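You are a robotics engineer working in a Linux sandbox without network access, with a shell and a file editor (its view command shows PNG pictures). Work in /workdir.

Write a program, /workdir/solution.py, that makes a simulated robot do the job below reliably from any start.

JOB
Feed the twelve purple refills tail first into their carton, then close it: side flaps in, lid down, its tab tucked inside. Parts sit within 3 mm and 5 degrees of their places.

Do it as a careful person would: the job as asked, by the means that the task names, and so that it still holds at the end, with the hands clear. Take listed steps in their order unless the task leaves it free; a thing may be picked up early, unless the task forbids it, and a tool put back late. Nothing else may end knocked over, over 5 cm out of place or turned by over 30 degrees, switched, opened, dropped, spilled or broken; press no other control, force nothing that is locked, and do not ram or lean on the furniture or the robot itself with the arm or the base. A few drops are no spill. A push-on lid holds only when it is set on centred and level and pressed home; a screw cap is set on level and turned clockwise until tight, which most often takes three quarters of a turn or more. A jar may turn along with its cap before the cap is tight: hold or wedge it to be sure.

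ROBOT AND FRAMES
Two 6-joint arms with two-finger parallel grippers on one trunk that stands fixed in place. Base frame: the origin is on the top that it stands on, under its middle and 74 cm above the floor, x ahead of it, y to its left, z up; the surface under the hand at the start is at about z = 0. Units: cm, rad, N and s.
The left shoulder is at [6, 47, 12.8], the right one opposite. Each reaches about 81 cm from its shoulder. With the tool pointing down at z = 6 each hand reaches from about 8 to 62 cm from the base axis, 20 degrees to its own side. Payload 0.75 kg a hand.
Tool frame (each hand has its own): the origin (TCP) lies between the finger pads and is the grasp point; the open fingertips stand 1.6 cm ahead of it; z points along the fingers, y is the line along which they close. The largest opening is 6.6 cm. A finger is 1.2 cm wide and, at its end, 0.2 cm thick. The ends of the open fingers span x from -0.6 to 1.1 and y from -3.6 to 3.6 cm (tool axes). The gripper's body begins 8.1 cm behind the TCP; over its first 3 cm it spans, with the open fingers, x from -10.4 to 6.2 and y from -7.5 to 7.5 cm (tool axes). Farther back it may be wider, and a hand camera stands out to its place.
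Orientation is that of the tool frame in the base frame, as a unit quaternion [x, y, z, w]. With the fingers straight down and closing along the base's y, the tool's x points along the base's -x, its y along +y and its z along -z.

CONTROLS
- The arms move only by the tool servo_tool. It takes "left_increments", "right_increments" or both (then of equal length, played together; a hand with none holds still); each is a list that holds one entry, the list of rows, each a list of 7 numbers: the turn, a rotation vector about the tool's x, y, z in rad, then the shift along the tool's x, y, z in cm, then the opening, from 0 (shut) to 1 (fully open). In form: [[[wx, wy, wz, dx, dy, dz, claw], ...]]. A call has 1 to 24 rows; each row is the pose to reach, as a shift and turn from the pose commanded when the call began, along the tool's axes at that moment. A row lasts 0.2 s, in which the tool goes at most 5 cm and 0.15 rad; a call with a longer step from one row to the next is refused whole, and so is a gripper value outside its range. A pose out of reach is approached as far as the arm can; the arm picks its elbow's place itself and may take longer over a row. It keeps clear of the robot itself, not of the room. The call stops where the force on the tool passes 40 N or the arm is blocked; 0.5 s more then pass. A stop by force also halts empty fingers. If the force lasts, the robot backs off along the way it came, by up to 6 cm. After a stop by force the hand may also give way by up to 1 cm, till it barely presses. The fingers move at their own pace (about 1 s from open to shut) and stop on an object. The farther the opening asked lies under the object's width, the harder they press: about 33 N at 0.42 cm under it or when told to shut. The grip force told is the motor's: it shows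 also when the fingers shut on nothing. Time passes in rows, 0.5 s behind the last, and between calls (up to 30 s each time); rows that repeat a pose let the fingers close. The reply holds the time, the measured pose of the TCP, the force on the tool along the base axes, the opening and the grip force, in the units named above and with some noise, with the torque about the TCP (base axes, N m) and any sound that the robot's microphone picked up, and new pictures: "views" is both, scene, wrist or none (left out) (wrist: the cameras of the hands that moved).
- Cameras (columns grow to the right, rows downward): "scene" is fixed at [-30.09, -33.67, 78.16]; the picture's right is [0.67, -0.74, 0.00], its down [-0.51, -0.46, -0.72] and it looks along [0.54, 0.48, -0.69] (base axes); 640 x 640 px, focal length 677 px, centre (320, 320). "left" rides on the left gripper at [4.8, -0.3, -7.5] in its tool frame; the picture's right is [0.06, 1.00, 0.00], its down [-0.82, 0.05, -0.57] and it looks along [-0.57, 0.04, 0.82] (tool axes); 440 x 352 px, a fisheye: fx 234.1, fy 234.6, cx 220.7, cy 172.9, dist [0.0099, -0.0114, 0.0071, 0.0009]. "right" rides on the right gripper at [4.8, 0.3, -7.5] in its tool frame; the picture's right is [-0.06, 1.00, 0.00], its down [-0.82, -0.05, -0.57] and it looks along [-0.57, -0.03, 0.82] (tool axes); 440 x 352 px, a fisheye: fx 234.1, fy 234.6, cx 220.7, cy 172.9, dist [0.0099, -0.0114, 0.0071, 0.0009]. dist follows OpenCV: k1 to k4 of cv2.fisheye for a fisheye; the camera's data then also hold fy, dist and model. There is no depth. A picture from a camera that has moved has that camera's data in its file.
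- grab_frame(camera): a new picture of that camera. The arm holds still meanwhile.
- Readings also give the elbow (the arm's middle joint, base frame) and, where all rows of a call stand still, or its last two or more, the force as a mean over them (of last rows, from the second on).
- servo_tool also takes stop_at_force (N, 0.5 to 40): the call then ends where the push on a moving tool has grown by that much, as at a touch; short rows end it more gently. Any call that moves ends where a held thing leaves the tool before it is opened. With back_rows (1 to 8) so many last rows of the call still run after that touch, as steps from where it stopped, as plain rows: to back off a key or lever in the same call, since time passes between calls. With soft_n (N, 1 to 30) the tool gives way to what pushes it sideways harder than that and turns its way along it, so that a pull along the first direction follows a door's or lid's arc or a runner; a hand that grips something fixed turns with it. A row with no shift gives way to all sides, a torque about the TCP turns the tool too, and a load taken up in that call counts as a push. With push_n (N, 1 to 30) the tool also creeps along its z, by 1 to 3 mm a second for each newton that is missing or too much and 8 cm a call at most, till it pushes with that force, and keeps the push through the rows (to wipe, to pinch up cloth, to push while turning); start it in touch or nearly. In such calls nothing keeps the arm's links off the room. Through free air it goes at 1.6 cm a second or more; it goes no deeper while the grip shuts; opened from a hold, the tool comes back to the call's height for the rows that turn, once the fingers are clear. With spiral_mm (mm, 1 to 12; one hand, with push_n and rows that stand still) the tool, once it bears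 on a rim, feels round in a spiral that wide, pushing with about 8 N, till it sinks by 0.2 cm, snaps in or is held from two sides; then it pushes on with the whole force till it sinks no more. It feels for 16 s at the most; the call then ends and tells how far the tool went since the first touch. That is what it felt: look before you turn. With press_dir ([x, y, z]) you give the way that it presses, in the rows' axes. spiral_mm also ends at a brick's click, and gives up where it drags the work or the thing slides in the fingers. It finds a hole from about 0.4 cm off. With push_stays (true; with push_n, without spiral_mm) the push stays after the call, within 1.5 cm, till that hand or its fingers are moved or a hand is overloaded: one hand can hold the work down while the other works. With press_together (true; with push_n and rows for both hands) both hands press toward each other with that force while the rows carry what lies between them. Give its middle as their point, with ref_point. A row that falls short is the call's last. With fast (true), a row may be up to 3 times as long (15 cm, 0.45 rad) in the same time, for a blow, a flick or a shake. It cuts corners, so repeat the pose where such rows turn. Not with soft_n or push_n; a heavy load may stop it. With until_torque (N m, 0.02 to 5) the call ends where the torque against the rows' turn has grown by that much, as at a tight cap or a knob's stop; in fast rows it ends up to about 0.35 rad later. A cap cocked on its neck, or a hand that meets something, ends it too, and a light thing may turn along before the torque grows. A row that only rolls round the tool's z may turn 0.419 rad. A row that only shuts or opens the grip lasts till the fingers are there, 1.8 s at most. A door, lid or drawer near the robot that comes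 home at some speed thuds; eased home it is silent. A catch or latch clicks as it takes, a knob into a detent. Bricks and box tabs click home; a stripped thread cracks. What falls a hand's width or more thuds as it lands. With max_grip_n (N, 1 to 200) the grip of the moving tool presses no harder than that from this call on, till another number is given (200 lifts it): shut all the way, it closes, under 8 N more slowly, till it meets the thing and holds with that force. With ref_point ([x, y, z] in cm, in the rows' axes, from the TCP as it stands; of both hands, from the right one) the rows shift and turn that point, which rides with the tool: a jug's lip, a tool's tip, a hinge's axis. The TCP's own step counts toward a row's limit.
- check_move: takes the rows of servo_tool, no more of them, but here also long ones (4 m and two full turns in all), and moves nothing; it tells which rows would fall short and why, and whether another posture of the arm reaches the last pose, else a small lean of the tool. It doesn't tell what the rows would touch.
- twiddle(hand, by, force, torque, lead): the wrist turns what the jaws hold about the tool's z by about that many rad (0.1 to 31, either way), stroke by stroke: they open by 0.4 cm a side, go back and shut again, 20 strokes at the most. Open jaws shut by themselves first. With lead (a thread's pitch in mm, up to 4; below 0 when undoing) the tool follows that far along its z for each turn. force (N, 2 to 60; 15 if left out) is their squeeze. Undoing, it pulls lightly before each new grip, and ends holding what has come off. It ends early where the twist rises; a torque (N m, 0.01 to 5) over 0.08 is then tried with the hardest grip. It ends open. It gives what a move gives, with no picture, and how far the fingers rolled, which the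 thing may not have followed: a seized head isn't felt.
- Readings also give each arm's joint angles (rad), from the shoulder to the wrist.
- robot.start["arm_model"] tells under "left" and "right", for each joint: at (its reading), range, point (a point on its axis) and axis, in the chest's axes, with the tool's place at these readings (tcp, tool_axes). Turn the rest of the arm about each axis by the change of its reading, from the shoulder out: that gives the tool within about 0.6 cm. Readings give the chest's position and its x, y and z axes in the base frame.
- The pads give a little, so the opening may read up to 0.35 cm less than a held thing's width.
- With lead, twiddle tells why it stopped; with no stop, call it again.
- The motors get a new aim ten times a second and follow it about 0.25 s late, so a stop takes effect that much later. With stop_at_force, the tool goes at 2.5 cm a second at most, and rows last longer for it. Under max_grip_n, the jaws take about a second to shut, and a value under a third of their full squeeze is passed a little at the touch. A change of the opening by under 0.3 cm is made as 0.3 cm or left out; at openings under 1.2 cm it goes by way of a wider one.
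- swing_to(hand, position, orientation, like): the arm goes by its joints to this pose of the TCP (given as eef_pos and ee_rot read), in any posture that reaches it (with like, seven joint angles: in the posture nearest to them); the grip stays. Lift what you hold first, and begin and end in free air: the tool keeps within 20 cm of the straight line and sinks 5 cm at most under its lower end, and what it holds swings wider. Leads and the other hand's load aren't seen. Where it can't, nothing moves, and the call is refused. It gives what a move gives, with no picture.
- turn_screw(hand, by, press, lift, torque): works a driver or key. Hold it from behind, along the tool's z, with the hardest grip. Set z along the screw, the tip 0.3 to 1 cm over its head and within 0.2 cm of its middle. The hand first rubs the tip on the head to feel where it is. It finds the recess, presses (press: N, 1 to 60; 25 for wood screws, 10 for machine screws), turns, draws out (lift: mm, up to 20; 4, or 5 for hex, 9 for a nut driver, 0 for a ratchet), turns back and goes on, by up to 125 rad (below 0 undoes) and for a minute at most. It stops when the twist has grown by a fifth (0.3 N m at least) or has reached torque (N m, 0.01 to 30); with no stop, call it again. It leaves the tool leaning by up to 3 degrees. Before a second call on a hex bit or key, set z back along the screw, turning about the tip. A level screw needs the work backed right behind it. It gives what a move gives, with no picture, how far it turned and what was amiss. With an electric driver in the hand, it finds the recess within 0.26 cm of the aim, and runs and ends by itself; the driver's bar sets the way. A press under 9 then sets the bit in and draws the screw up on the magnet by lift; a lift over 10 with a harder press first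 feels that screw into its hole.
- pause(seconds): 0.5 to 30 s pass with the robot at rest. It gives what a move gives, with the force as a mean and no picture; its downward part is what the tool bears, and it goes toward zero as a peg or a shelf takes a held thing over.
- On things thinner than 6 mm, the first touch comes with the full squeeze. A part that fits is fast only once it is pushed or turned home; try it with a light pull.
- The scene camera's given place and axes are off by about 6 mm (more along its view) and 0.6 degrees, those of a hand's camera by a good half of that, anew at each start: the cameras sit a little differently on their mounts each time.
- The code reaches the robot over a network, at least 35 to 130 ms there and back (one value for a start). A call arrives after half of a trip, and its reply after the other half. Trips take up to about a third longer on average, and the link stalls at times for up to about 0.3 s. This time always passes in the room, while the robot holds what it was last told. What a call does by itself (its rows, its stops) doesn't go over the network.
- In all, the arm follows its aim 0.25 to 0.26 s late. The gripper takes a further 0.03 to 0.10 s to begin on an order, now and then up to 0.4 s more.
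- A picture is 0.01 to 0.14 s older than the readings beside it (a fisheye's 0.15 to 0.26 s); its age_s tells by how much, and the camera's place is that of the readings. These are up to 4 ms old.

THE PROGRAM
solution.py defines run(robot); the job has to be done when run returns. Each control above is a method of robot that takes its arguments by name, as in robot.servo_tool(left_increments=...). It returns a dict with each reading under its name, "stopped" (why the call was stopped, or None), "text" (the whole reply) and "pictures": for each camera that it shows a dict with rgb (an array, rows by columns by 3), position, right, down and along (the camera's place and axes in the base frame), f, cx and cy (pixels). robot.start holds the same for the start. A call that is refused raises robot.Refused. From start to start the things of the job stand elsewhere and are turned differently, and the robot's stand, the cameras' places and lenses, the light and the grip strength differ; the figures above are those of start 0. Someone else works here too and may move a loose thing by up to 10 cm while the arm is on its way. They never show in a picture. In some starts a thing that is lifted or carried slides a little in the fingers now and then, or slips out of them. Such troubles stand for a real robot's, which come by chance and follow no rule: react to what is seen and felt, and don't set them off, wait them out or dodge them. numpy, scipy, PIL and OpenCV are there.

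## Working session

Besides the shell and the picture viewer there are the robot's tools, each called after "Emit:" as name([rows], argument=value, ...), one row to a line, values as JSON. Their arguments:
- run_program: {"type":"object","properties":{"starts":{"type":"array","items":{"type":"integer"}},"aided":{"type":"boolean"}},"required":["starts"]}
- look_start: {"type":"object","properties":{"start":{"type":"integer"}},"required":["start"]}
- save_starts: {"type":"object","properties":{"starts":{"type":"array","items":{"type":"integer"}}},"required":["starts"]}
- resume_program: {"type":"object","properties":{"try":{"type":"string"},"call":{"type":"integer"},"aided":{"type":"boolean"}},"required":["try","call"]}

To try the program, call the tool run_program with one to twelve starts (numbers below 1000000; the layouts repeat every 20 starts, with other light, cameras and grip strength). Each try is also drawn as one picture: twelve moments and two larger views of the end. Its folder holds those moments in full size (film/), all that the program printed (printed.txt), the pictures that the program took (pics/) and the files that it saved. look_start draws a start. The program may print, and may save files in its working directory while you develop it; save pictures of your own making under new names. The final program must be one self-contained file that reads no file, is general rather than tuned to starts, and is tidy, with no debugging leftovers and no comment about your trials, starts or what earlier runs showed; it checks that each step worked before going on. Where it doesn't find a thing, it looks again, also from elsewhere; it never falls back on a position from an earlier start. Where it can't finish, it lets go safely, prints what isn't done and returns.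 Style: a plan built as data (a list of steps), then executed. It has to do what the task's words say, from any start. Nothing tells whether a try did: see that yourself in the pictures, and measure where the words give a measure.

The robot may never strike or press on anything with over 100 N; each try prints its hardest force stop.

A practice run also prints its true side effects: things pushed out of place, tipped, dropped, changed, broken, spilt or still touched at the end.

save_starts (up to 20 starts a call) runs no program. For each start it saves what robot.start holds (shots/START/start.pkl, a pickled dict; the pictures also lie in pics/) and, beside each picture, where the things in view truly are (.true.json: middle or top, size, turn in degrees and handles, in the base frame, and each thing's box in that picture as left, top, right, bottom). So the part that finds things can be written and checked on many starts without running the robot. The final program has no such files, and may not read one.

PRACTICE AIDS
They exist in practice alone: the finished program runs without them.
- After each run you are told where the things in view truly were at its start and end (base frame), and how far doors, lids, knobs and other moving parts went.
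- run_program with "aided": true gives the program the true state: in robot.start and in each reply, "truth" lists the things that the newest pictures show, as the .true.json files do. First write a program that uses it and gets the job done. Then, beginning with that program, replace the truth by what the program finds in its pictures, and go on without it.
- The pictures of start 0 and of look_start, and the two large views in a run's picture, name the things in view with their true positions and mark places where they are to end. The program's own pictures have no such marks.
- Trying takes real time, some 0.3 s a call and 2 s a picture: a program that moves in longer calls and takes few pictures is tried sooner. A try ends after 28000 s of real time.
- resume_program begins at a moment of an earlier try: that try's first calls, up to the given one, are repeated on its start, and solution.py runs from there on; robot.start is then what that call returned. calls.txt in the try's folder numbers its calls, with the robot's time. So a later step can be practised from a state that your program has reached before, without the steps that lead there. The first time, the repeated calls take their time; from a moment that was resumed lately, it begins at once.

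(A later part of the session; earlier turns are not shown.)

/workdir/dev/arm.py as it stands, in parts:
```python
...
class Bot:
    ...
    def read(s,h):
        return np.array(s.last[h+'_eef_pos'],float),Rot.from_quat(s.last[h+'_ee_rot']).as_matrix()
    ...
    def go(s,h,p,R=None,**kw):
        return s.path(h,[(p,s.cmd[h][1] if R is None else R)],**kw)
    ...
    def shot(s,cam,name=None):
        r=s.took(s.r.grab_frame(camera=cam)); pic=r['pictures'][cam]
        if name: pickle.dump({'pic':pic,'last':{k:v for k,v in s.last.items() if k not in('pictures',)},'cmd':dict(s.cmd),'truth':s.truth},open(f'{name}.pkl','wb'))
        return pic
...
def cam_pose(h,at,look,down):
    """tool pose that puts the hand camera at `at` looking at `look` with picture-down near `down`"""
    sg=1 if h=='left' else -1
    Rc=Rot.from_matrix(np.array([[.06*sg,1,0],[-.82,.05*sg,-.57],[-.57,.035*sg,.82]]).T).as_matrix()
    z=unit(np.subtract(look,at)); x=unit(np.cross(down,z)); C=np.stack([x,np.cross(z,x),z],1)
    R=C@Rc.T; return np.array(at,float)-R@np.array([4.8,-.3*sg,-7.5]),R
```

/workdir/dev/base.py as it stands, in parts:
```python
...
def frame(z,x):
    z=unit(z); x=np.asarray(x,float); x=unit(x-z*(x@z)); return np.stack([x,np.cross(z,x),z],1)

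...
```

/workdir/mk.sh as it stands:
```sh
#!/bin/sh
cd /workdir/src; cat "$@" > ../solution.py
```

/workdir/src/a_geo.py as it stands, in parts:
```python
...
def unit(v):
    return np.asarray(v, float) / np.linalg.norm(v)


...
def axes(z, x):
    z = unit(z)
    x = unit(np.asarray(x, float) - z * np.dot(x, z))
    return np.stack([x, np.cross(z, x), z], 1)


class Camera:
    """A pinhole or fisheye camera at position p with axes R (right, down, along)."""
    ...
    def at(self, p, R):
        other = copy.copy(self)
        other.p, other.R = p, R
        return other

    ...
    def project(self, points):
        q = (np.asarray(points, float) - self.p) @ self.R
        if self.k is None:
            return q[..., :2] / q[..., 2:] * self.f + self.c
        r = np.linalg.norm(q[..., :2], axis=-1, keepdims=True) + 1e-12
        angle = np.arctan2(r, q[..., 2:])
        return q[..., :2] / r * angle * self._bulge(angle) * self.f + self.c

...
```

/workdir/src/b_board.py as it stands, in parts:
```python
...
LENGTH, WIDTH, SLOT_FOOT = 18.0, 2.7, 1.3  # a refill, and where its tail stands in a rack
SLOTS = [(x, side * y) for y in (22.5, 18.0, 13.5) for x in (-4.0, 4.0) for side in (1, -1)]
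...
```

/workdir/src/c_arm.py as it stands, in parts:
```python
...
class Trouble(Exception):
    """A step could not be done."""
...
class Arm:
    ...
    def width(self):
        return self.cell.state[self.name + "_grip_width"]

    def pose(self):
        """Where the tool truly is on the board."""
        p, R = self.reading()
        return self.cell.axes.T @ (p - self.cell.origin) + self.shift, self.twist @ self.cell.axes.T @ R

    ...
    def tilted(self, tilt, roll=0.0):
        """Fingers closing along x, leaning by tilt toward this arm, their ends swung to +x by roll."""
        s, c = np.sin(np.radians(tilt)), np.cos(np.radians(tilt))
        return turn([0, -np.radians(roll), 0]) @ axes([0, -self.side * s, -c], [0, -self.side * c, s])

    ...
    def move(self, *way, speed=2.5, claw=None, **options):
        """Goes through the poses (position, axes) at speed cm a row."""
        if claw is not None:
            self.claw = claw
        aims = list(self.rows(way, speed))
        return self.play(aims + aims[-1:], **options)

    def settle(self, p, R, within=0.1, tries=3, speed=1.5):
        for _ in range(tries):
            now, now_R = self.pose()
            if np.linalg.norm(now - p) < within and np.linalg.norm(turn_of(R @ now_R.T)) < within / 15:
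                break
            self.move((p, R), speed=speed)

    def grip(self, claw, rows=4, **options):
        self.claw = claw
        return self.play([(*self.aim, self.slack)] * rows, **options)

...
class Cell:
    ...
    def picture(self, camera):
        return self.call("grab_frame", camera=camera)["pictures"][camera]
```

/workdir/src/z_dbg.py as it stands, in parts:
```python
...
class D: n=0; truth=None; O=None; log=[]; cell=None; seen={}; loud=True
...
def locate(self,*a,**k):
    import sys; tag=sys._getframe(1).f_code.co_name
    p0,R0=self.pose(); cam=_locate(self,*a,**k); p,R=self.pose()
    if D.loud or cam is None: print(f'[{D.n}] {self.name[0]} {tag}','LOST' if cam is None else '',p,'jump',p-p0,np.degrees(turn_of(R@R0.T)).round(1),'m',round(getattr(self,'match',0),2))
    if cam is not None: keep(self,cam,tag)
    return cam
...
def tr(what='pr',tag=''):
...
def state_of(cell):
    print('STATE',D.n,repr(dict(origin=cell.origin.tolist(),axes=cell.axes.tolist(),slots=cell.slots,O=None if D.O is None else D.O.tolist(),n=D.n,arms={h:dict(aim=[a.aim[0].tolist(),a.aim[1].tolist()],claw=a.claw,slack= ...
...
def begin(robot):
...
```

View /workdir/v/a.png

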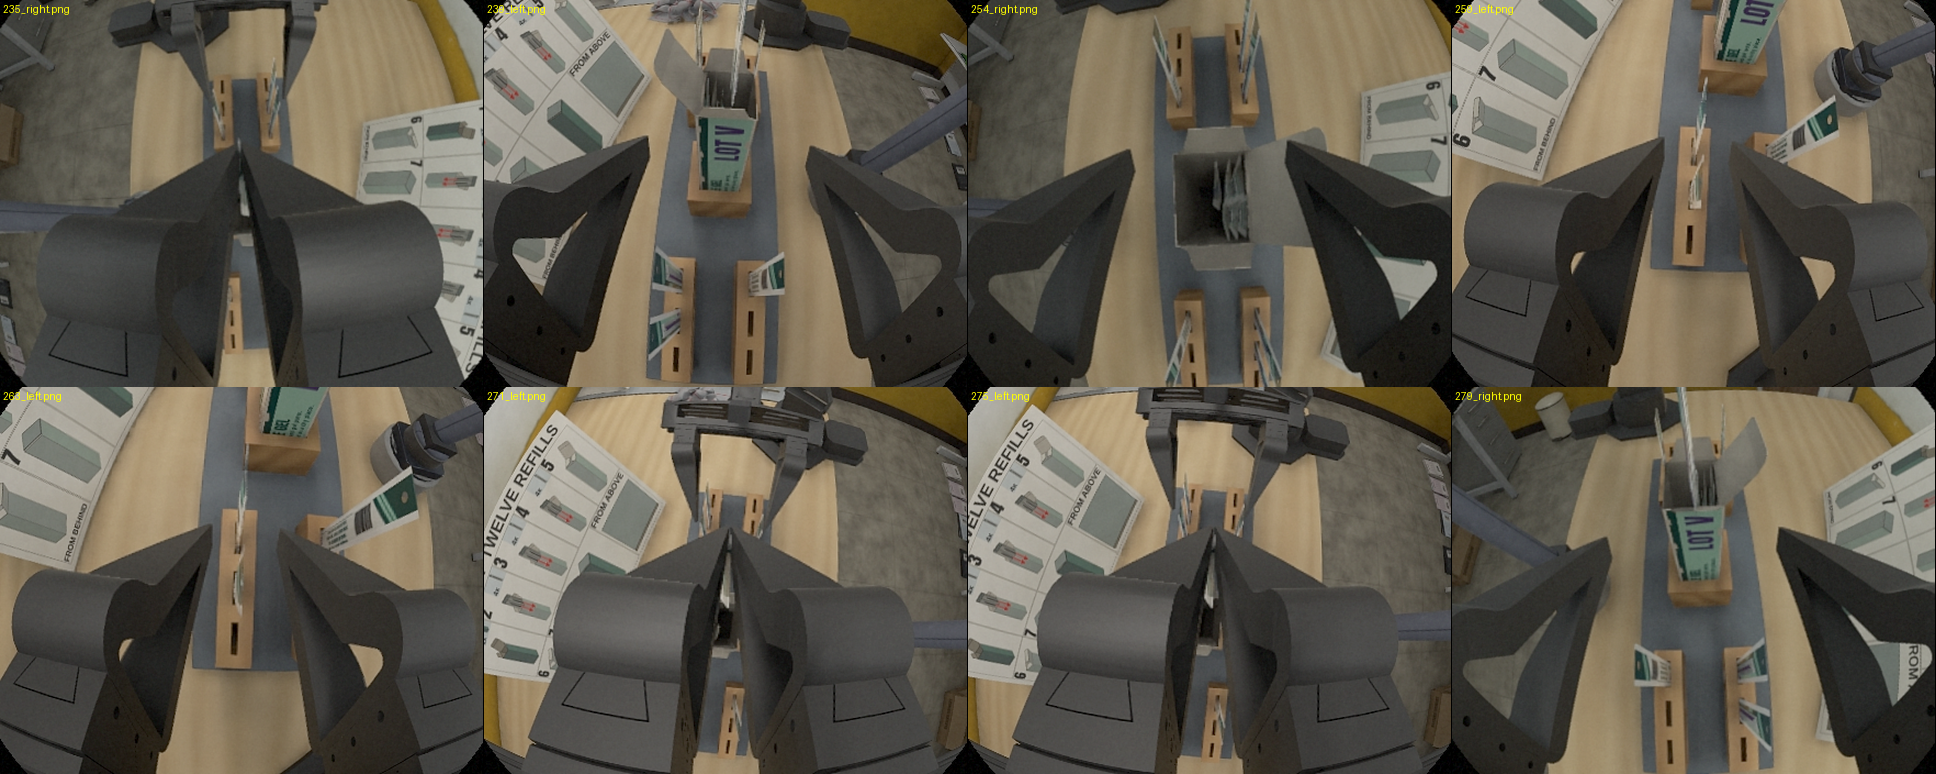

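```bash
cd /workdir/src && cat > e5.py <<'E'
def run(robot):
    D.loud=False
    cell=begin(robot); L,Rr=cell.arms.values()
    for a in (L,Rr): a.move(([0,25*a.side,29],a.tilted(40)))
    try: fill(cell)
    except Trouble as e: print('TROUBLE',e); cell.picture('scene'); tr()
    state_of(cell)
def must(a):
    if a.locate() is None: raise Trouble('lost')
def fill(cell):
    L,Rr=cell.arms.values()
    for i,(sx,sy) in enumerate(SLOTS):
        a,o=(L,Rr) if sy>0 else (Rr,L); sg=a.side; R=a.tilted(40); k=i//2
        print('--- refill',i)
        g=np.array([sx,sy+.5*sg,18.9])
        a.move(([sx,sy,26],R),(g+[0,0,3.4],R),claw=.4); must(a); a.settle(g+[0,0,3.4],R,.3,1)
        a.move((g,R),speed=1.2); must(a); a.settle(g,R,.15,2)
        a.grip(0,5); p,Rt=a.pose()
        if a.width()<.03: raise Trouble('missed')
        foot=Rt.T@(np.array([sx,sy,SLOT_FOOT])-p); foot[1]=0; up=Rt.T@[0,0,1.]; up[1]=0; up=unit(up)
        cell.slots.remove((sx,sy))
        def held(f,lean=0):
            Q=axes([np.sin(np.radians(lean)),0,np.cos(np.radians(lean))],[0,1,0])@axes(up,R.T@[0,1,0]).T
            return np.array(f,float)-Q@foot,Q
        def say(tag):
            p,Rt=a.pose(); c=p+Rt@(foot+9*up); t=min((np.array(t['centre'])-D.O for t in D.truth if 'refill' in t['name']),key=lambda v:np.linalg.norm(v-c),default=c*np.nan)
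            print('   ',tag,'foot',p+Rt@foot,'lean',np.degrees(Rt@up)[:2].round(1),'w',a.width(),'true-pred',(t-c).round(1),'m',round(a.match,2))
            if a.width()<.03: raise Trouble('dropped')
        a.move((p+[0,0,6],Rt),speed=1.2)
        xf=1.6-.64*k; xe=min(xf,max(xf-.7,-1.55)); y=-1.3*sg; ye=y*.7
        a.move(held([sx,sy,24.5]),held([-.5,6*sg,24.5]),held([xe,0,24]))
        must(a); a.settle(*held([xe,ye,22.5]),.2,2); must(a); say('over'); cell.picture('scene'); 
        a.settle(*held([xe,ye,21]),.1)
        for z,x,yy,look in ((18.5,xe,ye,0),(15.5,xe,y,1),(12,xe,y,0),(8,xe,y,1),(4.5,xe,y,1)):
            f0=cell.state[a.name+'_wrist_force']
            ok=a.move(held([x,yy,z]),speed=.5,stop_at_force=12); p,Rt=a.pose(); e=p+Rt@foot-[x,yy,z]
            if look: must(a); p,Rt=a.pose()
            print('      ',z,e,p+Rt@foot-[x,yy,z],np.subtract(cell.state[a.name+'_wrist_force'],f0).round(0))
            if not ok: say('jam'); tr(); raise Trouble('jam')
        a.settle(*held([xf,y,3.8],.7),.08,speed=.5); must(a); say('down')
        a.grip(.12,4); p,Rt=a.pose(); a.move((p+[0,0,2.5],Rt),speed=1); a.move(([0,0,26],R),claw=1); must(a); tr('r')
        a.move(([0,25*sg,29],R))
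E
../mk.sh a_geo.py b_board.py c_arm.py z_dbg.py e5.py
```

```text
(no output)
```

Emit:
run_program(starts=[0,1,3], aided=true)

```text
start 0: the program ran to its end; ended at 78 s after 66 calls; force stops 0; side effects: dozen refill is still touched; picture: runs/009_start0/film.png
truly, at the start (base frame, cm): purple ink refill middle [14.8, 14.0, 10.3], turned 180.0 degrees; purple ink refill middle [22.8, 14.0, 10.3], turned 180.0 degrees; purple ink refill middle [14.8, 18.5, 10.3], turned 180.0 degrees; purple ink refill middle [22.8, 18.5, 10.3], turned 180.0 degrees; purple ink refill middle [14.8, 23.0, 10.3], turned 180.0 degrees; purple ink refill middle [22.8, 23.0, 10.3], turned 180.0 degrees; purple ink refill middle [14.8, -13.0, 10.3], turned 180.0 degrees; purple ink refill middle [22.8, -13.0, 10.3], turned 180.0 degrees; purple ink refill middle [14.8, -17.5, 10.3], turned 180.0 degrees; purple ink refill middle [22.8, -17.5, 10.3], turned 180.0 degrees; purple ink refill middle [14.8, -22.0, 10.3], turned 180.0 degrees; purple ink refill middle [22.8, -22.0, 10.3], turned 180.0 degrees; purple ink carton tuck tab middle [23.4, 0.5, 24.1], turned to 12.0 degrees (shut 100.0, open 0.0); purple ink carton lid middle [22.0, 0.5, 21.7], turned to 122.0 degrees (shut 0.0, open 150.0); purple ink carton right flap middle [19.0, -2.7, 21.0], turned to 118.0 degrees (shut 0.0, open 140.0); purple ink carton left flap middle [19.0, 3.6, 21.1], turned to 112.0 degrees (shut 0.0, open 140.0)
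truly, at the end (base frame, cm): purple ink refill middle [14.8, 14.0, 10.3], turned -180.0 degrees; purple ink refill middle [22.8, 14.0, 10.3], turned -180.0 degrees; purple ink refill middle [14.8, 18.5, 10.3], turned -180.0 degrees; purple ink refill middle [22.8, 18.5, 10.3], turned -180.0 degrees; purple ink refill middle [18.5, -0.8, 10.3], turned 0.0 degrees; purple ink refill middle [22.8, 23.0, 10.3], turned -180.0 degrees; purple ink refill middle [14.8, -13.0, 10.3], turned -180.0 degrees; purple ink refill middle [22.8, -13.0, 10.3], turned -180.0 degrees; purple ink refill middle [14.8, -17.5, 10.3], turned -180.0 degrees; purple ink refill middle [22.8, -17.5, 10.3], turned -179.0 degrees; purple ink refill middle [20.0, 1.6, 29.8], turned 143.0 degrees; purple ink refill middle [22.8, -22.0, 10.3], turned -179.0 degrees; purple ink carton tuck tab middle [23.7, 0.5, 23.9], turned to 12.0 degrees (shut 100.0, open 0.0); purple ink carton lid middle [22.1, 0.5, 21.6], turned to 127.5 degrees (shut 0.0, open 150.0); purple ink carton left flap middle [18.9, 3.5, 21.1], turned to 112.0 degrees (shut 0.0, open 140.0); purple ink carton right flap middle [18.9, -2.7, 21.0], turned to 118.0 degrees (shut 0.0, open 140.0)
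truly, parts that move: purple ink carton tuck tab turns from 100 (shut) to 0 (open) degrees: 12 at the start, 12 to 12 on the way, 12 at the end; purple ink carton lid turns from 0 (shut) to 150 (open) degrees: 122 at the start, 121.9 to 127.6 on the way, 127.5 at the end; purple ink carton right flap turns from 0 (shut) to 140 (open) degrees: 118 at the start, 118 to 118 on the way, 118 at the end; purple ink carton left flap turns from 0 (shut) to 140 (open) degrees: 112 at the start, 112 to 112 on the way, 112 at the end
--- refill 0
    over foot [ 1.   -1.12 22.09] lean [ 0.3 -0.7] w 0.1 true-pred [ 0.1  0.  -0.1] m 0.98
       18.5 [-0.17  0.06  0.1 ] [-0.17  0.06  0.1 ] [-2. -1. -1.]
       15.5 [ 0.03  0.06 -0.03] [ 0.08  0.29 -0.1 ] [ 1.  1. -1.]
       12 [ 0.04 -0.01 -0.01] [ 0.04 -0.01 -0.01] [ 1.  0. -2.]
       8 [-0.18  0.22 -0.14] [-0.35  0.37 -0.23] [-3.  6. -1.]
       4.5 [-0.04 -0.15  0.4 ] [-0.16 -0.08  0.4 ] [-1.  3.  1.]
    down foot [ 1.72 -1.33  3.74] lean [ 1.3 -0. ] w 0.1 true-pred [-0.  -0.1  0.1] m 1.0
[45]     (-0.3 -1.3 10.3|103)
--- refill 1
    over foot [ 1.36  1.1  22.29] lean [-0.3  0.3] w 0.1 true-pred [ 0.2  0.1 -0.1] m 0.99
[65] STOPPED stopped in row 3 (right hand): the force on the tool changed by as much as was asked; the commanded pose now lies on the row's line, as far along as the tool got
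       18.5 [0.16 0.12 2.39] [0.16 0.12 2.39] [ -5. -10. -12.]
    jam foot [ 1.06  1.03 20.89] lean [ 0.1 -0.3] w 0.1 true-pred [0.4 0.3 1.2] m 0.99
[65]    {'hinge': [2.0, 0.0, 20.1], 'left flap': 112.0, 'lid': 127.5, 'right flap': 118.0, 'tuck tab': 12.0} (-0.3 -1.3 10.3|103) (1.5 1.3 31.1|90)
TROUBLE jam
[66]    {'hinge': [2.0, 0.0, 20.1], 'left flap': 112.0, 'lid': 127.5, 'right flap': 118.0, 'tuck tab': 12.0} (-0.3 -1.3 10.3|103) (1.2 1.1 29.8|89)

start 1: the program ran to its end; ended at 74 s after 64 calls; force stops 0; side effects: dozen refill is still touched; picture: runs/009_start1/film.png
truly, at the start (base frame, cm): purple ink refill middle [14.8, 14.0, 10.3], turned -180.0 degrees; purple ink refill middle [22.8, 14.0, 10.3], turned -180.0 degrees; purple ink refill middle [14.8, 18.5, 10.3], turned -180.0 degrees; purple ink refill middle [22.8, 18.5, 10.3], turned -180.0 degrees; purple ink refill middle [14.8, 23.0, 10.3], turned -180.0 degrees; purple ink refill middle [22.8, 23.0, 10.3], turned -180.0 degrees; purple ink refill middle [14.8, -13.0, 10.3], turned -180.0 degrees; purple ink refill middle [22.8, -13.0, 10.3], turned -180.0 degrees; purple ink refill middle [14.8, -17.5, 10.3], turned -180.0 degrees; purple ink refill middle [22.8, -17.5, 10.3], turned -180.0 degrees; purple ink refill middle [14.8, -22.0, 10.3], turned -180.0 degrees; purple ink refill middle [22.8, -22.0, 10.3], turned -180.0 degrees; purple ink carton tuck tab middle [23.4, 0.5, 24.1], turned to 12.0 degrees (shut 100.0, open 0.0); purple ink carton lid middle [22.0, 0.5, 21.7], turned to 122.0 degrees (shut 0.0, open 150.0); purple ink carton left flap middle [18.9, 3.6, 21.1], turned to 112.0 degrees (shut 0.0, open 140.0); purple ink carton right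 flap middle [19.0, -2.7, 21.0], turned to 118.0 degrees (shut 0.0, open 140.0)
truly, at the end (base frame, cm): purple ink refill middle [14.8, 14.0, 10.3], turned -179.0 degrees; purple ink refill middle [22.8, 14.0, 10.3], turned -179.0 degrees; purple ink refill middle [14.8, 18.5, 10.3], turned -180.0 degrees; purple ink refill middle [22.8, 18.5, 10.3], turned -179.0 degrees; purple ink refill middle [18.5, -0.6, 10.3], turned 0.0 degrees; purple ink refill middle [22.8, 23.0, 10.3], turned -180.0 degrees; purple ink refill middle [14.8, -13.0, 10.3], turned -178.0 degrees; purple ink refill middle [22.8, -13.0, 10.3], turned -178.0 degrees; purple ink refill middle [14.8, -17.5, 10.3], turned -178.0 degrees; purple ink refill middle [22.8, -17.5, 10.3], turned -178.0 degrees; purple ink refill middle [19.6, 1.4, 28.7], turned -155.0 degrees; purple ink refill middle [22.8, -22.0, 10.3], turned -175.0 degrees; purple ink carton tuck tab middle [23.7, 0.5, 23.9], turned to 12.0 degrees (shut 100.0, open 0.0); purple ink carton lid middle [22.1, 0.5, 21.6], turned to 127.6 degrees (shut 0.0, open 150.0); purple ink carton left flap middle [18.9, 3.5, 21.1], turned to 112.0 degrees (shut 0.0, open 140.0); purple ink carton right flap middle [18.9, -2.7, 21.0], turned to 118.0 degrees (shut 0.0, open 140.0)
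truly, parts that move: purple ink carton tuck tab turns from 100 (shut) to 0 (open) degrees: 12 at the start, 12 to 12 on the way, 12 at the end; purple ink carton lid turns from 0 (shut) to 150 (open) degrees: 122 at the start, 121.8 to 129.2 on the way, 127.6 at the end; purple ink carton left flap turns from 0 (shut) to 140 (open) degrees: 112 at the start, 112 to 112 on the way, 112 at the end; purple ink carton right flap turns from 0 (shut) to 140 (open) degrees: 118 at the start, 118 to 118 on the way, 118 at the end
--- refill 0
    over foot [ 1.02 -1.15 22.11] lean [ 0.1 -0.3] w 0.12 true-pred [ 0.2 -0.  -0.2] m 0.97
       18.5 [-0.19  0.05 -0.16] [-0.19  0.05 -0.16] [-0. -1. -2.]
       15.5 [-0.03  0.09  0.24] [-0.01  0.03  0.2 ] [ 0.  2. -1.]
       12 [ 0.14  0.01 -0.21] [ 0.14  0.01 -0.21] [ 0. -1.  0.]
       8 [-0.15 -0.    0.25] [-0.1   0.01  0.15] [-4.  9. -1.]
       4.5 [-0.03  0.12 -0.09] [-0.12  0.05 -0.09] [-1.  0. -0.]
    down foot [ 1.71 -1.28  3.77] lean [ 0.4 -0.1] w 0.12 true-pred [ 0.  -0.1  0. ] m 0.99
[43]     (-0.3 -1.1 10.3|103)
--- refill 1
    over foot [ 0.9   0.73 22.25] lean [0.3 0.8] w 0.12 true-pred [ 0.1  0.  -0.1] m 0.97
[63] STOPPED stopped in row 3 (right hand): the force on the tool changed by as much as was asked; the commanded pose now lies on the row's line, as far along as the tool got
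       18.5 [-0.04 -0.15  1.32] [-0.04 -0.15  1.32] [2. 6. 2.]
    jam foot [ 0.86  0.76 19.82] lean [0.1 0.5] w 0.12 true-pred [0.1 0.1 2.3] m 0.97
[63]    {'hinge': [2.0, 0.0, 20.1], 'left flap': 112.0, 'lid': 127.6, 'right flap': 118.0, 'tuck tab': 12.0} (-0.3 -1.1 10.3|103) (1 0.9 31.1|89)
TROUBLE jam
[64]    {'hinge': [2.0, 0.0, 20.1], 'left flap': 112.0, 'lid': 127.6, 'right flap': 118.0, 'tuck tab': 12.0} (-0.3 -1.1 10.3|103) (0.8 0.9 28.7|90)

start 3: the program ran to its end; ended at 35 s after 33 calls; force stops 0; side effects: dozen refill is still touched; picture: runs/009_start3/film.png
truly, at the start (base frame, cm): purple ink refill middle [14.8, 14.0, 10.3], turned 180.0 degrees; purple ink refill middle [22.8, 14.0, 10.3], turned 180.0 degrees; purple ink refill middle [14.8, 18.5, 10.3], turned 180.0 degrees; purple ink refill middle [22.8, 18.5, 10.3], turned 180.0 degrees; purple ink refill middle [14.8, 23.0, 10.3], turned 180.0 degrees; purple ink refill middle [22.8, 23.0, 10.3], turned 180.0 degrees; purple ink refill middle [14.8, -13.0, 10.3], turned 180.0 degrees; purple ink refill middle [22.8, -13.0, 10.3], turned 180.0 degrees; purple ink refill middle [14.8, -17.5, 10.3], turned 180.0 degrees; purple ink refill middle [22.8, -17.5, 10.3], turned 180.0 degrees; purple ink refill middle [14.8, -22.0, 10.3], turned 180.0 degrees; purple ink refill middle [22.8, -22.0, 10.3], turned 180.0 degrees; purple ink carton tuck tab middle [23.4, 0.5, 24.1], turned to 12.0 degrees (shut 100.0, open 0.0); purple ink carton right flap middle [19.0, -2.7, 21.0], turned to 118.0 degrees (shut 0.0, open 140.0); purple ink carton lid middle [22.0, 0.5, 21.7], turned to 122.0 degrees (shut 0.0, open 150.0); purple ink carton left flap middle [19.0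, 3.6, 21.1], turned to 112.0 degrees (shut 0.0, open 140.0)
truly, at the end (base frame, cm): purple ink refill middle [14.8, 14.0, 10.3], turned 45.0 degrees; purple ink refill middle [22.8, 14.0, 10.3], turned 45.0 degrees; purple ink refill middle [14.8, 18.5, 10.3], turned 46.0 degrees; purple ink refill middle [22.8, 18.5, 10.3], turned 46.0 degrees; purple ink refill middle [20.0, -0.8, 29.0], turned 166.0 degrees; purple ink refill middle [22.8, 23.0, 10.3], turned 47.0 degrees; purple ink refill middle [14.8, -13.0, 10.3], turned 40.0 degrees; purple ink refill middle [22.8, -13.0, 10.3], turned 40.0 degrees; purple ink refill middle [14.8, -17.5, 10.3], turned 39.0 degrees; purple ink refill middle [22.8, -17.5, 10.3], turned 39.0 degrees; purple ink refill middle [14.8, -22.0, 10.3], turned 38.0 degrees; purple ink refill middle [22.8, -22.0, 10.3], turned 38.0 degrees; purple ink carton tuck tab middle [23.4, 0.5, 24.1], turned to 12.0 degrees (shut 100.0, open 0.0); purple ink carton lid middle [22.0, 0.5, 21.7], turned to 121.9 degrees (shut 0.0, open 150.0); purple ink carton right flap middle [19.0, -2.7, 21.0], turned to 118.0 degrees (shut 0.0, open 140.0); purple ink carton left flap middle [19.0, 3.6, 21.1], turned to 112.0 degrees (shut 0.0, open 140.0)
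truly, parts that move: purple ink carton tuck tab turns from 100 (shut) to 0 (open) degrees: 12 at the start, 12 to 12 on the way, 12 at the end; purple ink carton right flap turns from 0 (shut) to 140 (open) degrees: 118 at the start, 118 to 118 on the way, 118 at the end; purple ink carton lid turns from 0 (shut) to 150 (open) degrees: 122 at the start, 121.9 to 122 on the way, 121.9 at the end; purple ink carton left flap turns from 0 (shut) to 140 (open) degrees: 112 at the start, 112 to 112 on the way, 112 at the end
--- refill 0
    over foot [ 1.04 -0.62 22.22] lean [ 0.1 -0.1] w 0.09 true-pred [ 0.3 -0.5 -0.2] m 0.96
[32] STOPPED stopped in row 3 (left hand): the force on the tool changed by as much as was asked; the commanded pose now lies on the row's line, as far along as the tool got
       18.5 [-0.04  0.21  1.62] [-0.04  0.21  1.62] [ 3. -2.  1.]
    jam foot [ 0.86 -0.7  20.12] lean [ 0.1 -0.4] w 0.09 true-pred [ 0.5 -0.3  1.9] m 0.96
[32]    {'hinge': [2.1, 0.0, 20.1], 'left flap': 112.0, 'lid': 121.9, 'right flap': 118.0, 'tuck tab': 12.0} (1.4 -1.1 31|89)
TROUBLE jam
[33]    {'hinge': [2.1, 0.0, 20.1], 'left flap': 112.0, 'lid': 121.9, 'right flap': 118.0, 'tuck tab': 12.0} (1.2 -1.3 29|89)
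```

```bash
cd /workdir; ls runs
```

```text
002_start1
003_start0
004_start0
005_start0
006_start0
007_start0
008_start0
009_start0
009_start1
009_start3
```

```bash
cd /workdir; cat > lib.py <<'E'
import pickle,glob,json,time,sys
for f in ('a_geo','b_board','c_arm'): exec(open(f'/workdir/src/{f}.py').read())
np.set_printoptions(precision=2,suppress=True,linewidth=170)
def load(f):
    d=pickle.load(open(f,'rb')); c=Camera.__new__(Camera)
    for k in ('rgb','p','R','f','c','k'): setattr(c,k,d[k])
    d['cam']=c; m=c.at(*d['mount']); d['M']=m; return d
def pic(f):
    j=json.load(open(f[:-4]+'.json')); j['rgb']=cv2.imread(f)[...,::-1].copy(); return Camera(j)
def ortho(c,o,u,v,ur,vr,res=.01,gain=None):
    a=np.arange(*ur,res); b=np.arange(*vr,res); P=np.array(o,float)+a[None,:,None]*np.array(u,float)+b[:,None,None]*np.array(v,float)
    uv=c.project(P).astype(np.float32); im=cv2.remap(c.rgb,uv[...,0],uv[...,1],cv2.INTER_CUBIC)
    return im if gain is None else (255*(im/255)**gain).astype(np.uint8)
def grid(ims,cols,out='/workdir/v/a.png'):
    h=max(i.shape[0] for i in ims); w=max(i.shape[1] for i in ims)
    ims=[np.pad(i if i.ndim==3 else np.dstack([i]*3),((0,h-i.shape[0]+2),(0,w-i.shape[1]+2),(0,0))) for i in ims]
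    ims=ims+[ims[0]*0]*(-len(ims)%cols)
    cv2.imwrite(out,np.vstack([np.hstack(ims[i:i+cols]) for i in range(0,len(ims),cols)])[...,::-1])
def label(im,t): im=np.ascontiguousarray(im); cv2.putText(im,t,(3,14),0,.5,(255,255,0),1); return im
E
cat > t12.py <<'E'
exec(open('lib.py').read())
ims=[]
for n in ('0047','0081','0113','0148','0185','0222'):
    d=load(glob.glob(f'runs/008_start0/{n}*.pkl')[0]); im=ortho(d['cam'],[0,0,20.1],[1,0,0],[0,-1,0],(-3.2,3.2),(-3.6,3.6),.0125,.55)
    for x in (-2.35,-2.05,2.05,2.35):
        for y in (-2.7,0,2.7): cv2.circle(im,(int((x+3.2)/.0125),int((y+3.6)/.0125)),2,(0,255,0),-1)
    ims.append(label(im,n+str(d['cam'].p)))
grid(ims,3)
E
python3 t12.py
cat > t13.py <<'E'
exec(open('lib.py').read())
ims=[]
for f,box in (('003',(130,40,200,200)),('003',(235,55,305,215)),('008',(215,40,285,215)),('006',(10,40,80,200)),('006',(225,55,295,215))):
    im=cv2.imread(f'runs/003_start0/pics/{f}_right.png')[...,::-1][box[1]:box[3],box[0]:box[2]][::-1,::-1]
    im=cv2.resize(im,None,fx=5.5,fy=5.5,interpolation=cv2.INTER_CUBIC); ims.append(np.clip(im*1.7,0,255).astype(np.uint8))
grid(ims,5,'v/b.png')
E
python3 t13.py
```

```text
(no output)
```

View /workdir/v/a.png

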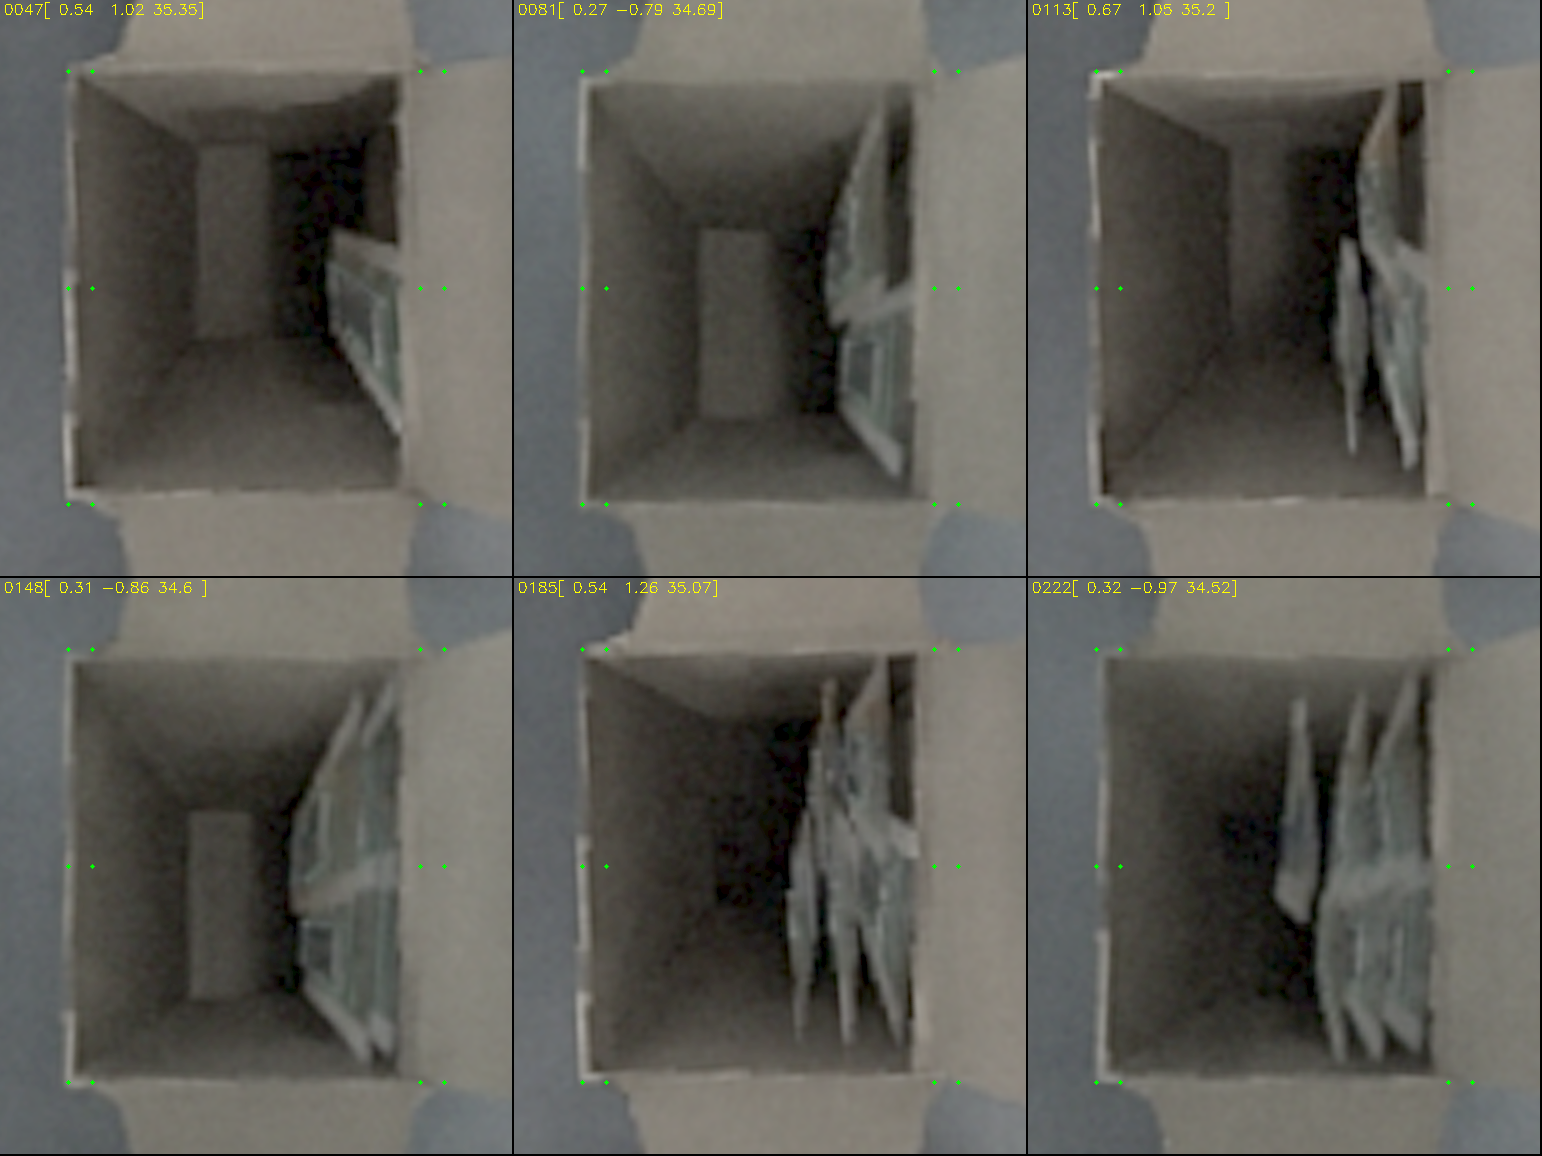

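View /workdir/v/b.png

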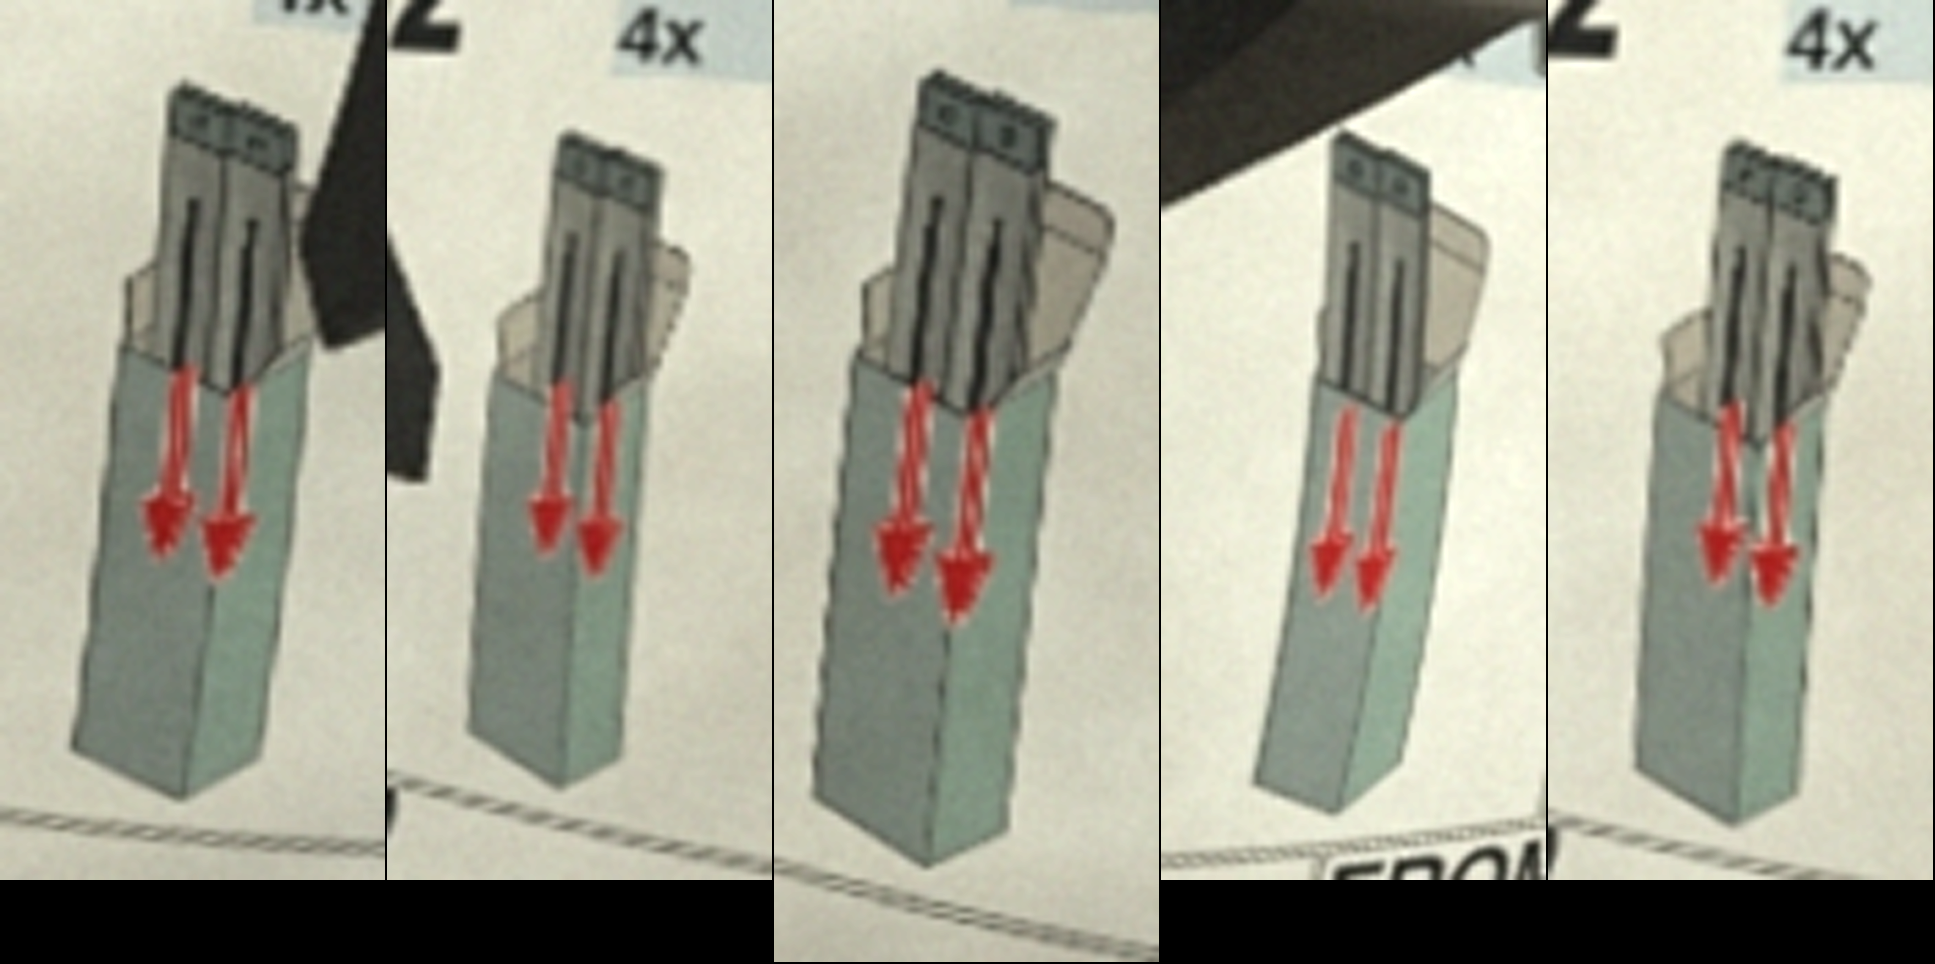

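```bash
cd /workdir; cat > t13.py <<'E'
exec(open('lib.py').read())
from scipy.signal import find_peaks
up=unit([14,0,27]); o=np.array([40,0,0.]); ims=[]
for f in ('003','006','008'):
    c=pic(f'runs/003_start0/pics/{f}_right.png')
    im=ortho(c,o,[0,-1,0],-up,(-14,14),(-27,-13),.015); ims.append(np.clip(im*1.7,0,255).astype(np.uint8))
grid([i[:640] for i in ims],1,'v/b.png')
pickle.dump(ims,open('/tmp/sheet.pkl','wb'))
E
python3 t13.py
```

```text
(no output)
```

View /workdir/v/b.png

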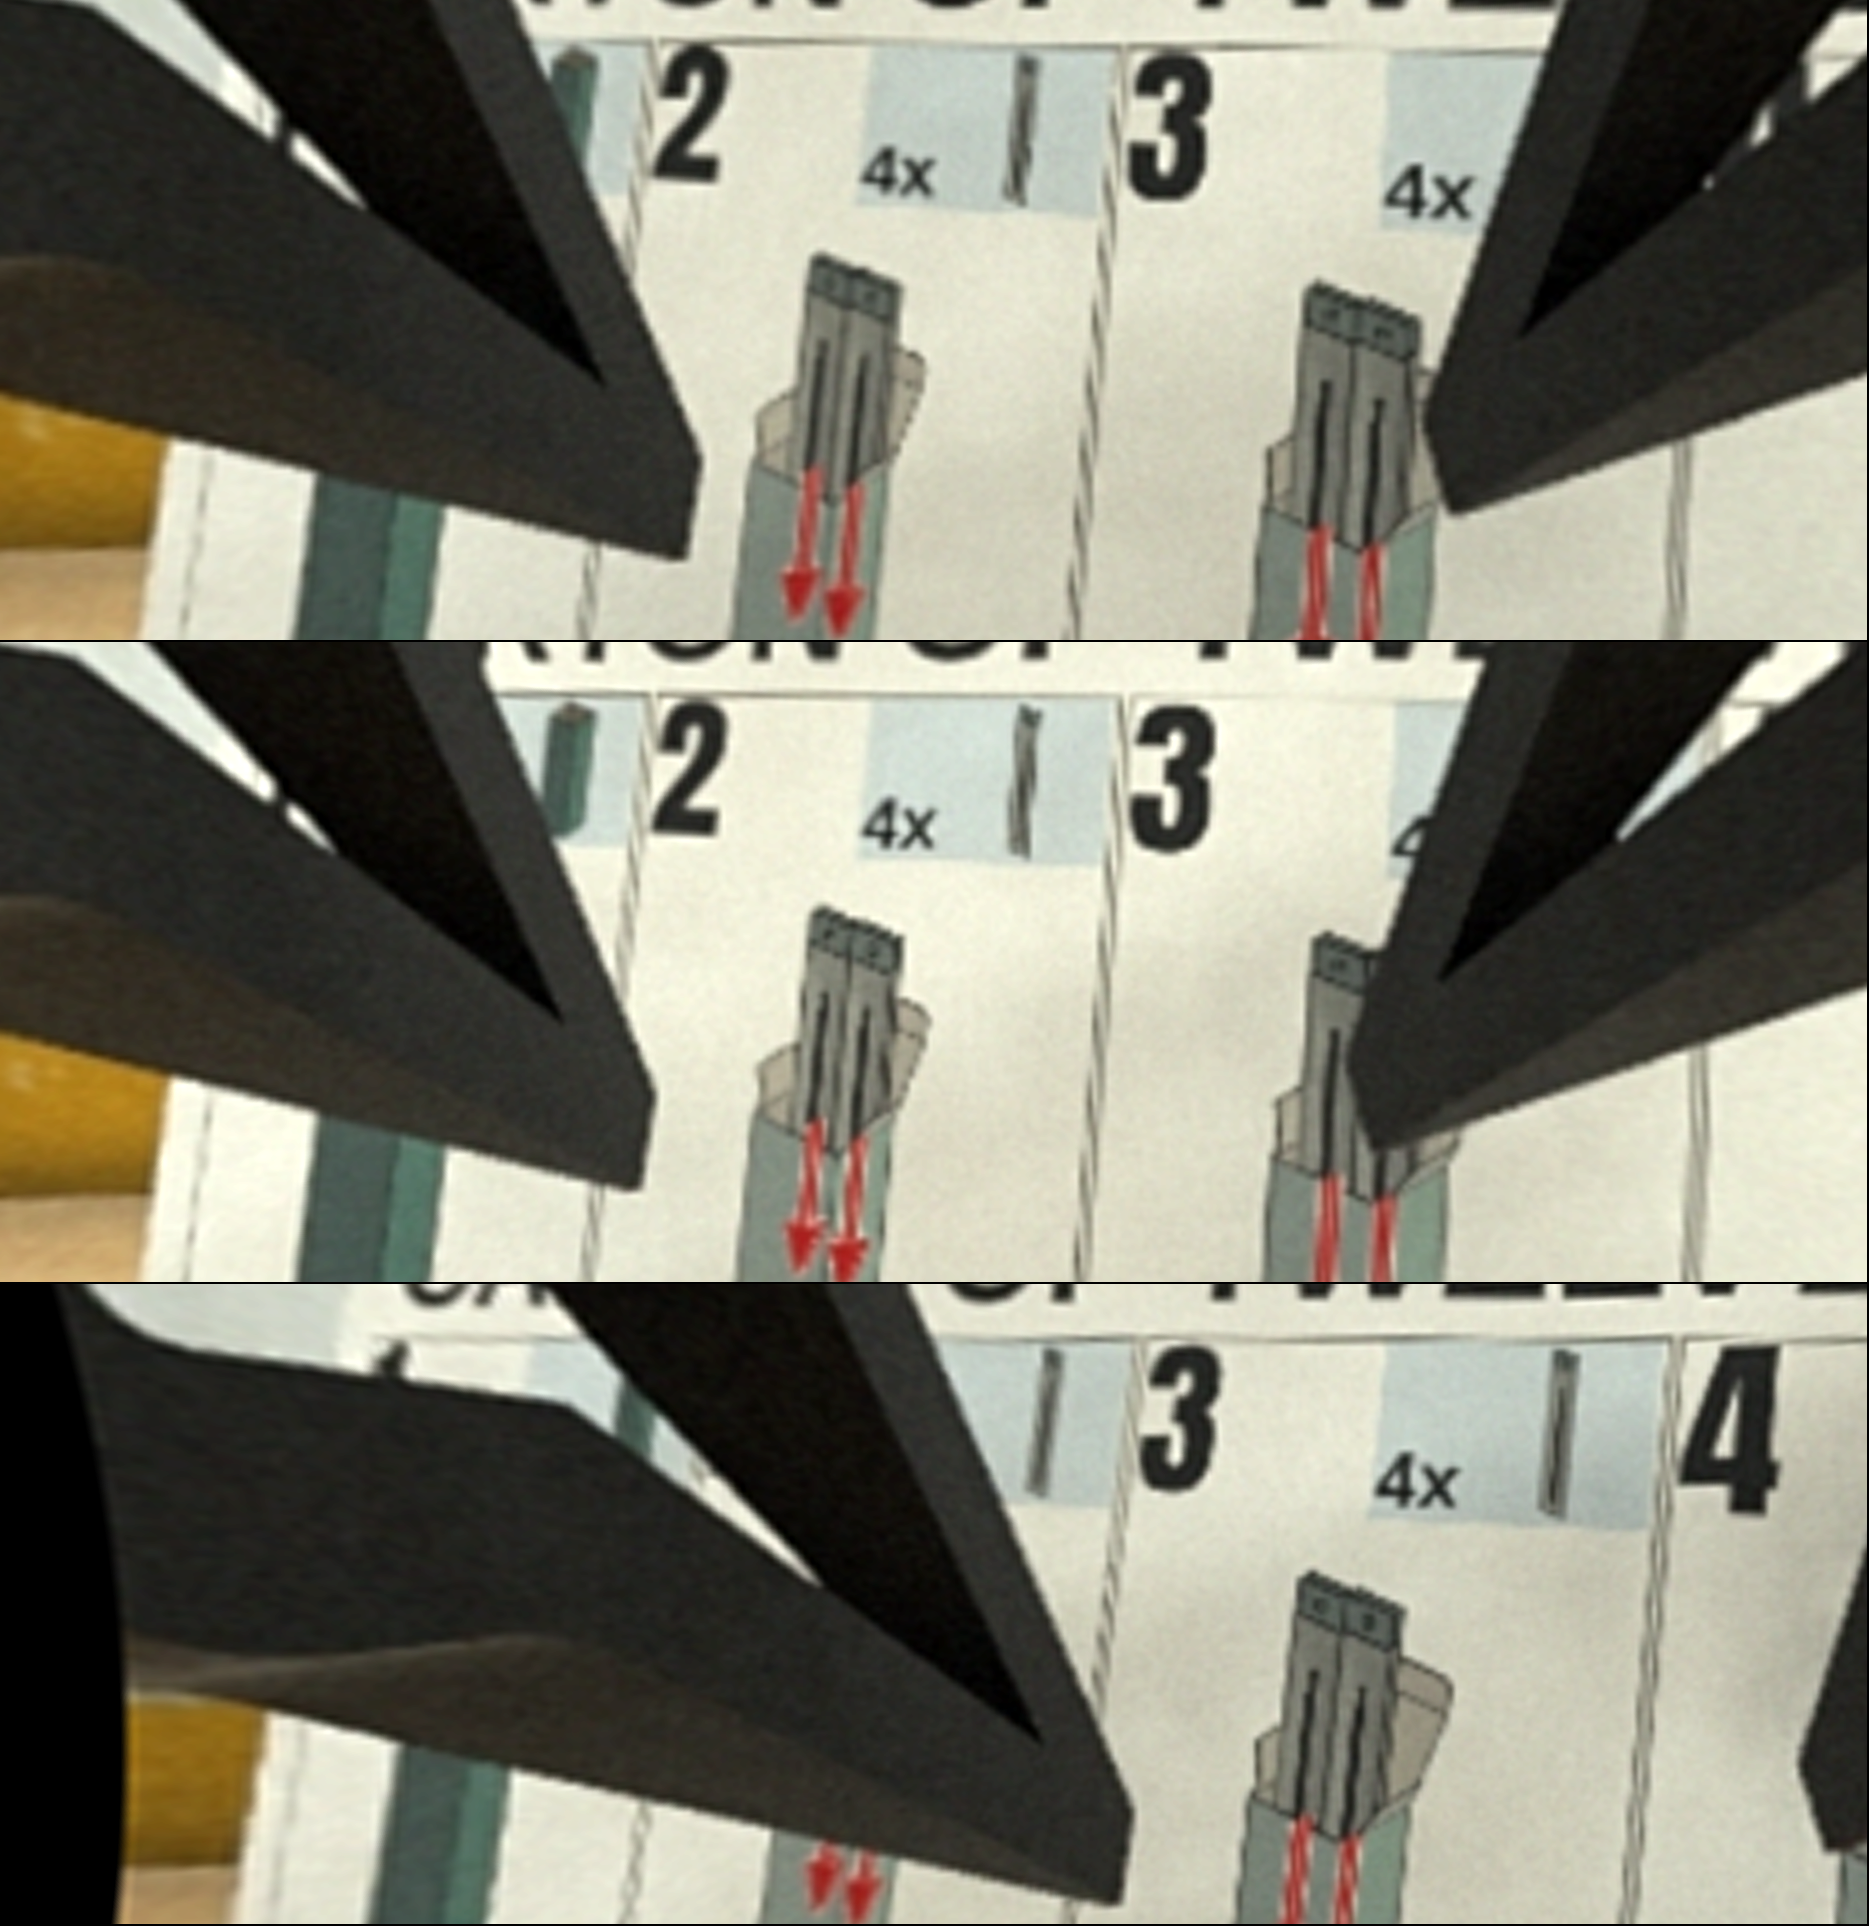

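```bash
cd /workdir; cat > dev/e6.py <<'E'
def run(robot):
    b=Bot(robot)
    r=b.go('left',[27,26,33])
    for y in (1.5,-6.5,-14.5):
        for d in (0,.3,.6):
            p,R=cam_pose('right',[39.2,y+d,24.5+d/2],[50,y,20.5],[0,0,1]); b.go('right',p,R,hold=3); b.shot('right')
    b.go('right',[28,-22,34],frame([0,0,-1],[-1,0,0]))
E
cd dev; cat base.py arm.py e6.py > ../solution.py
```

```text
(no output)
```

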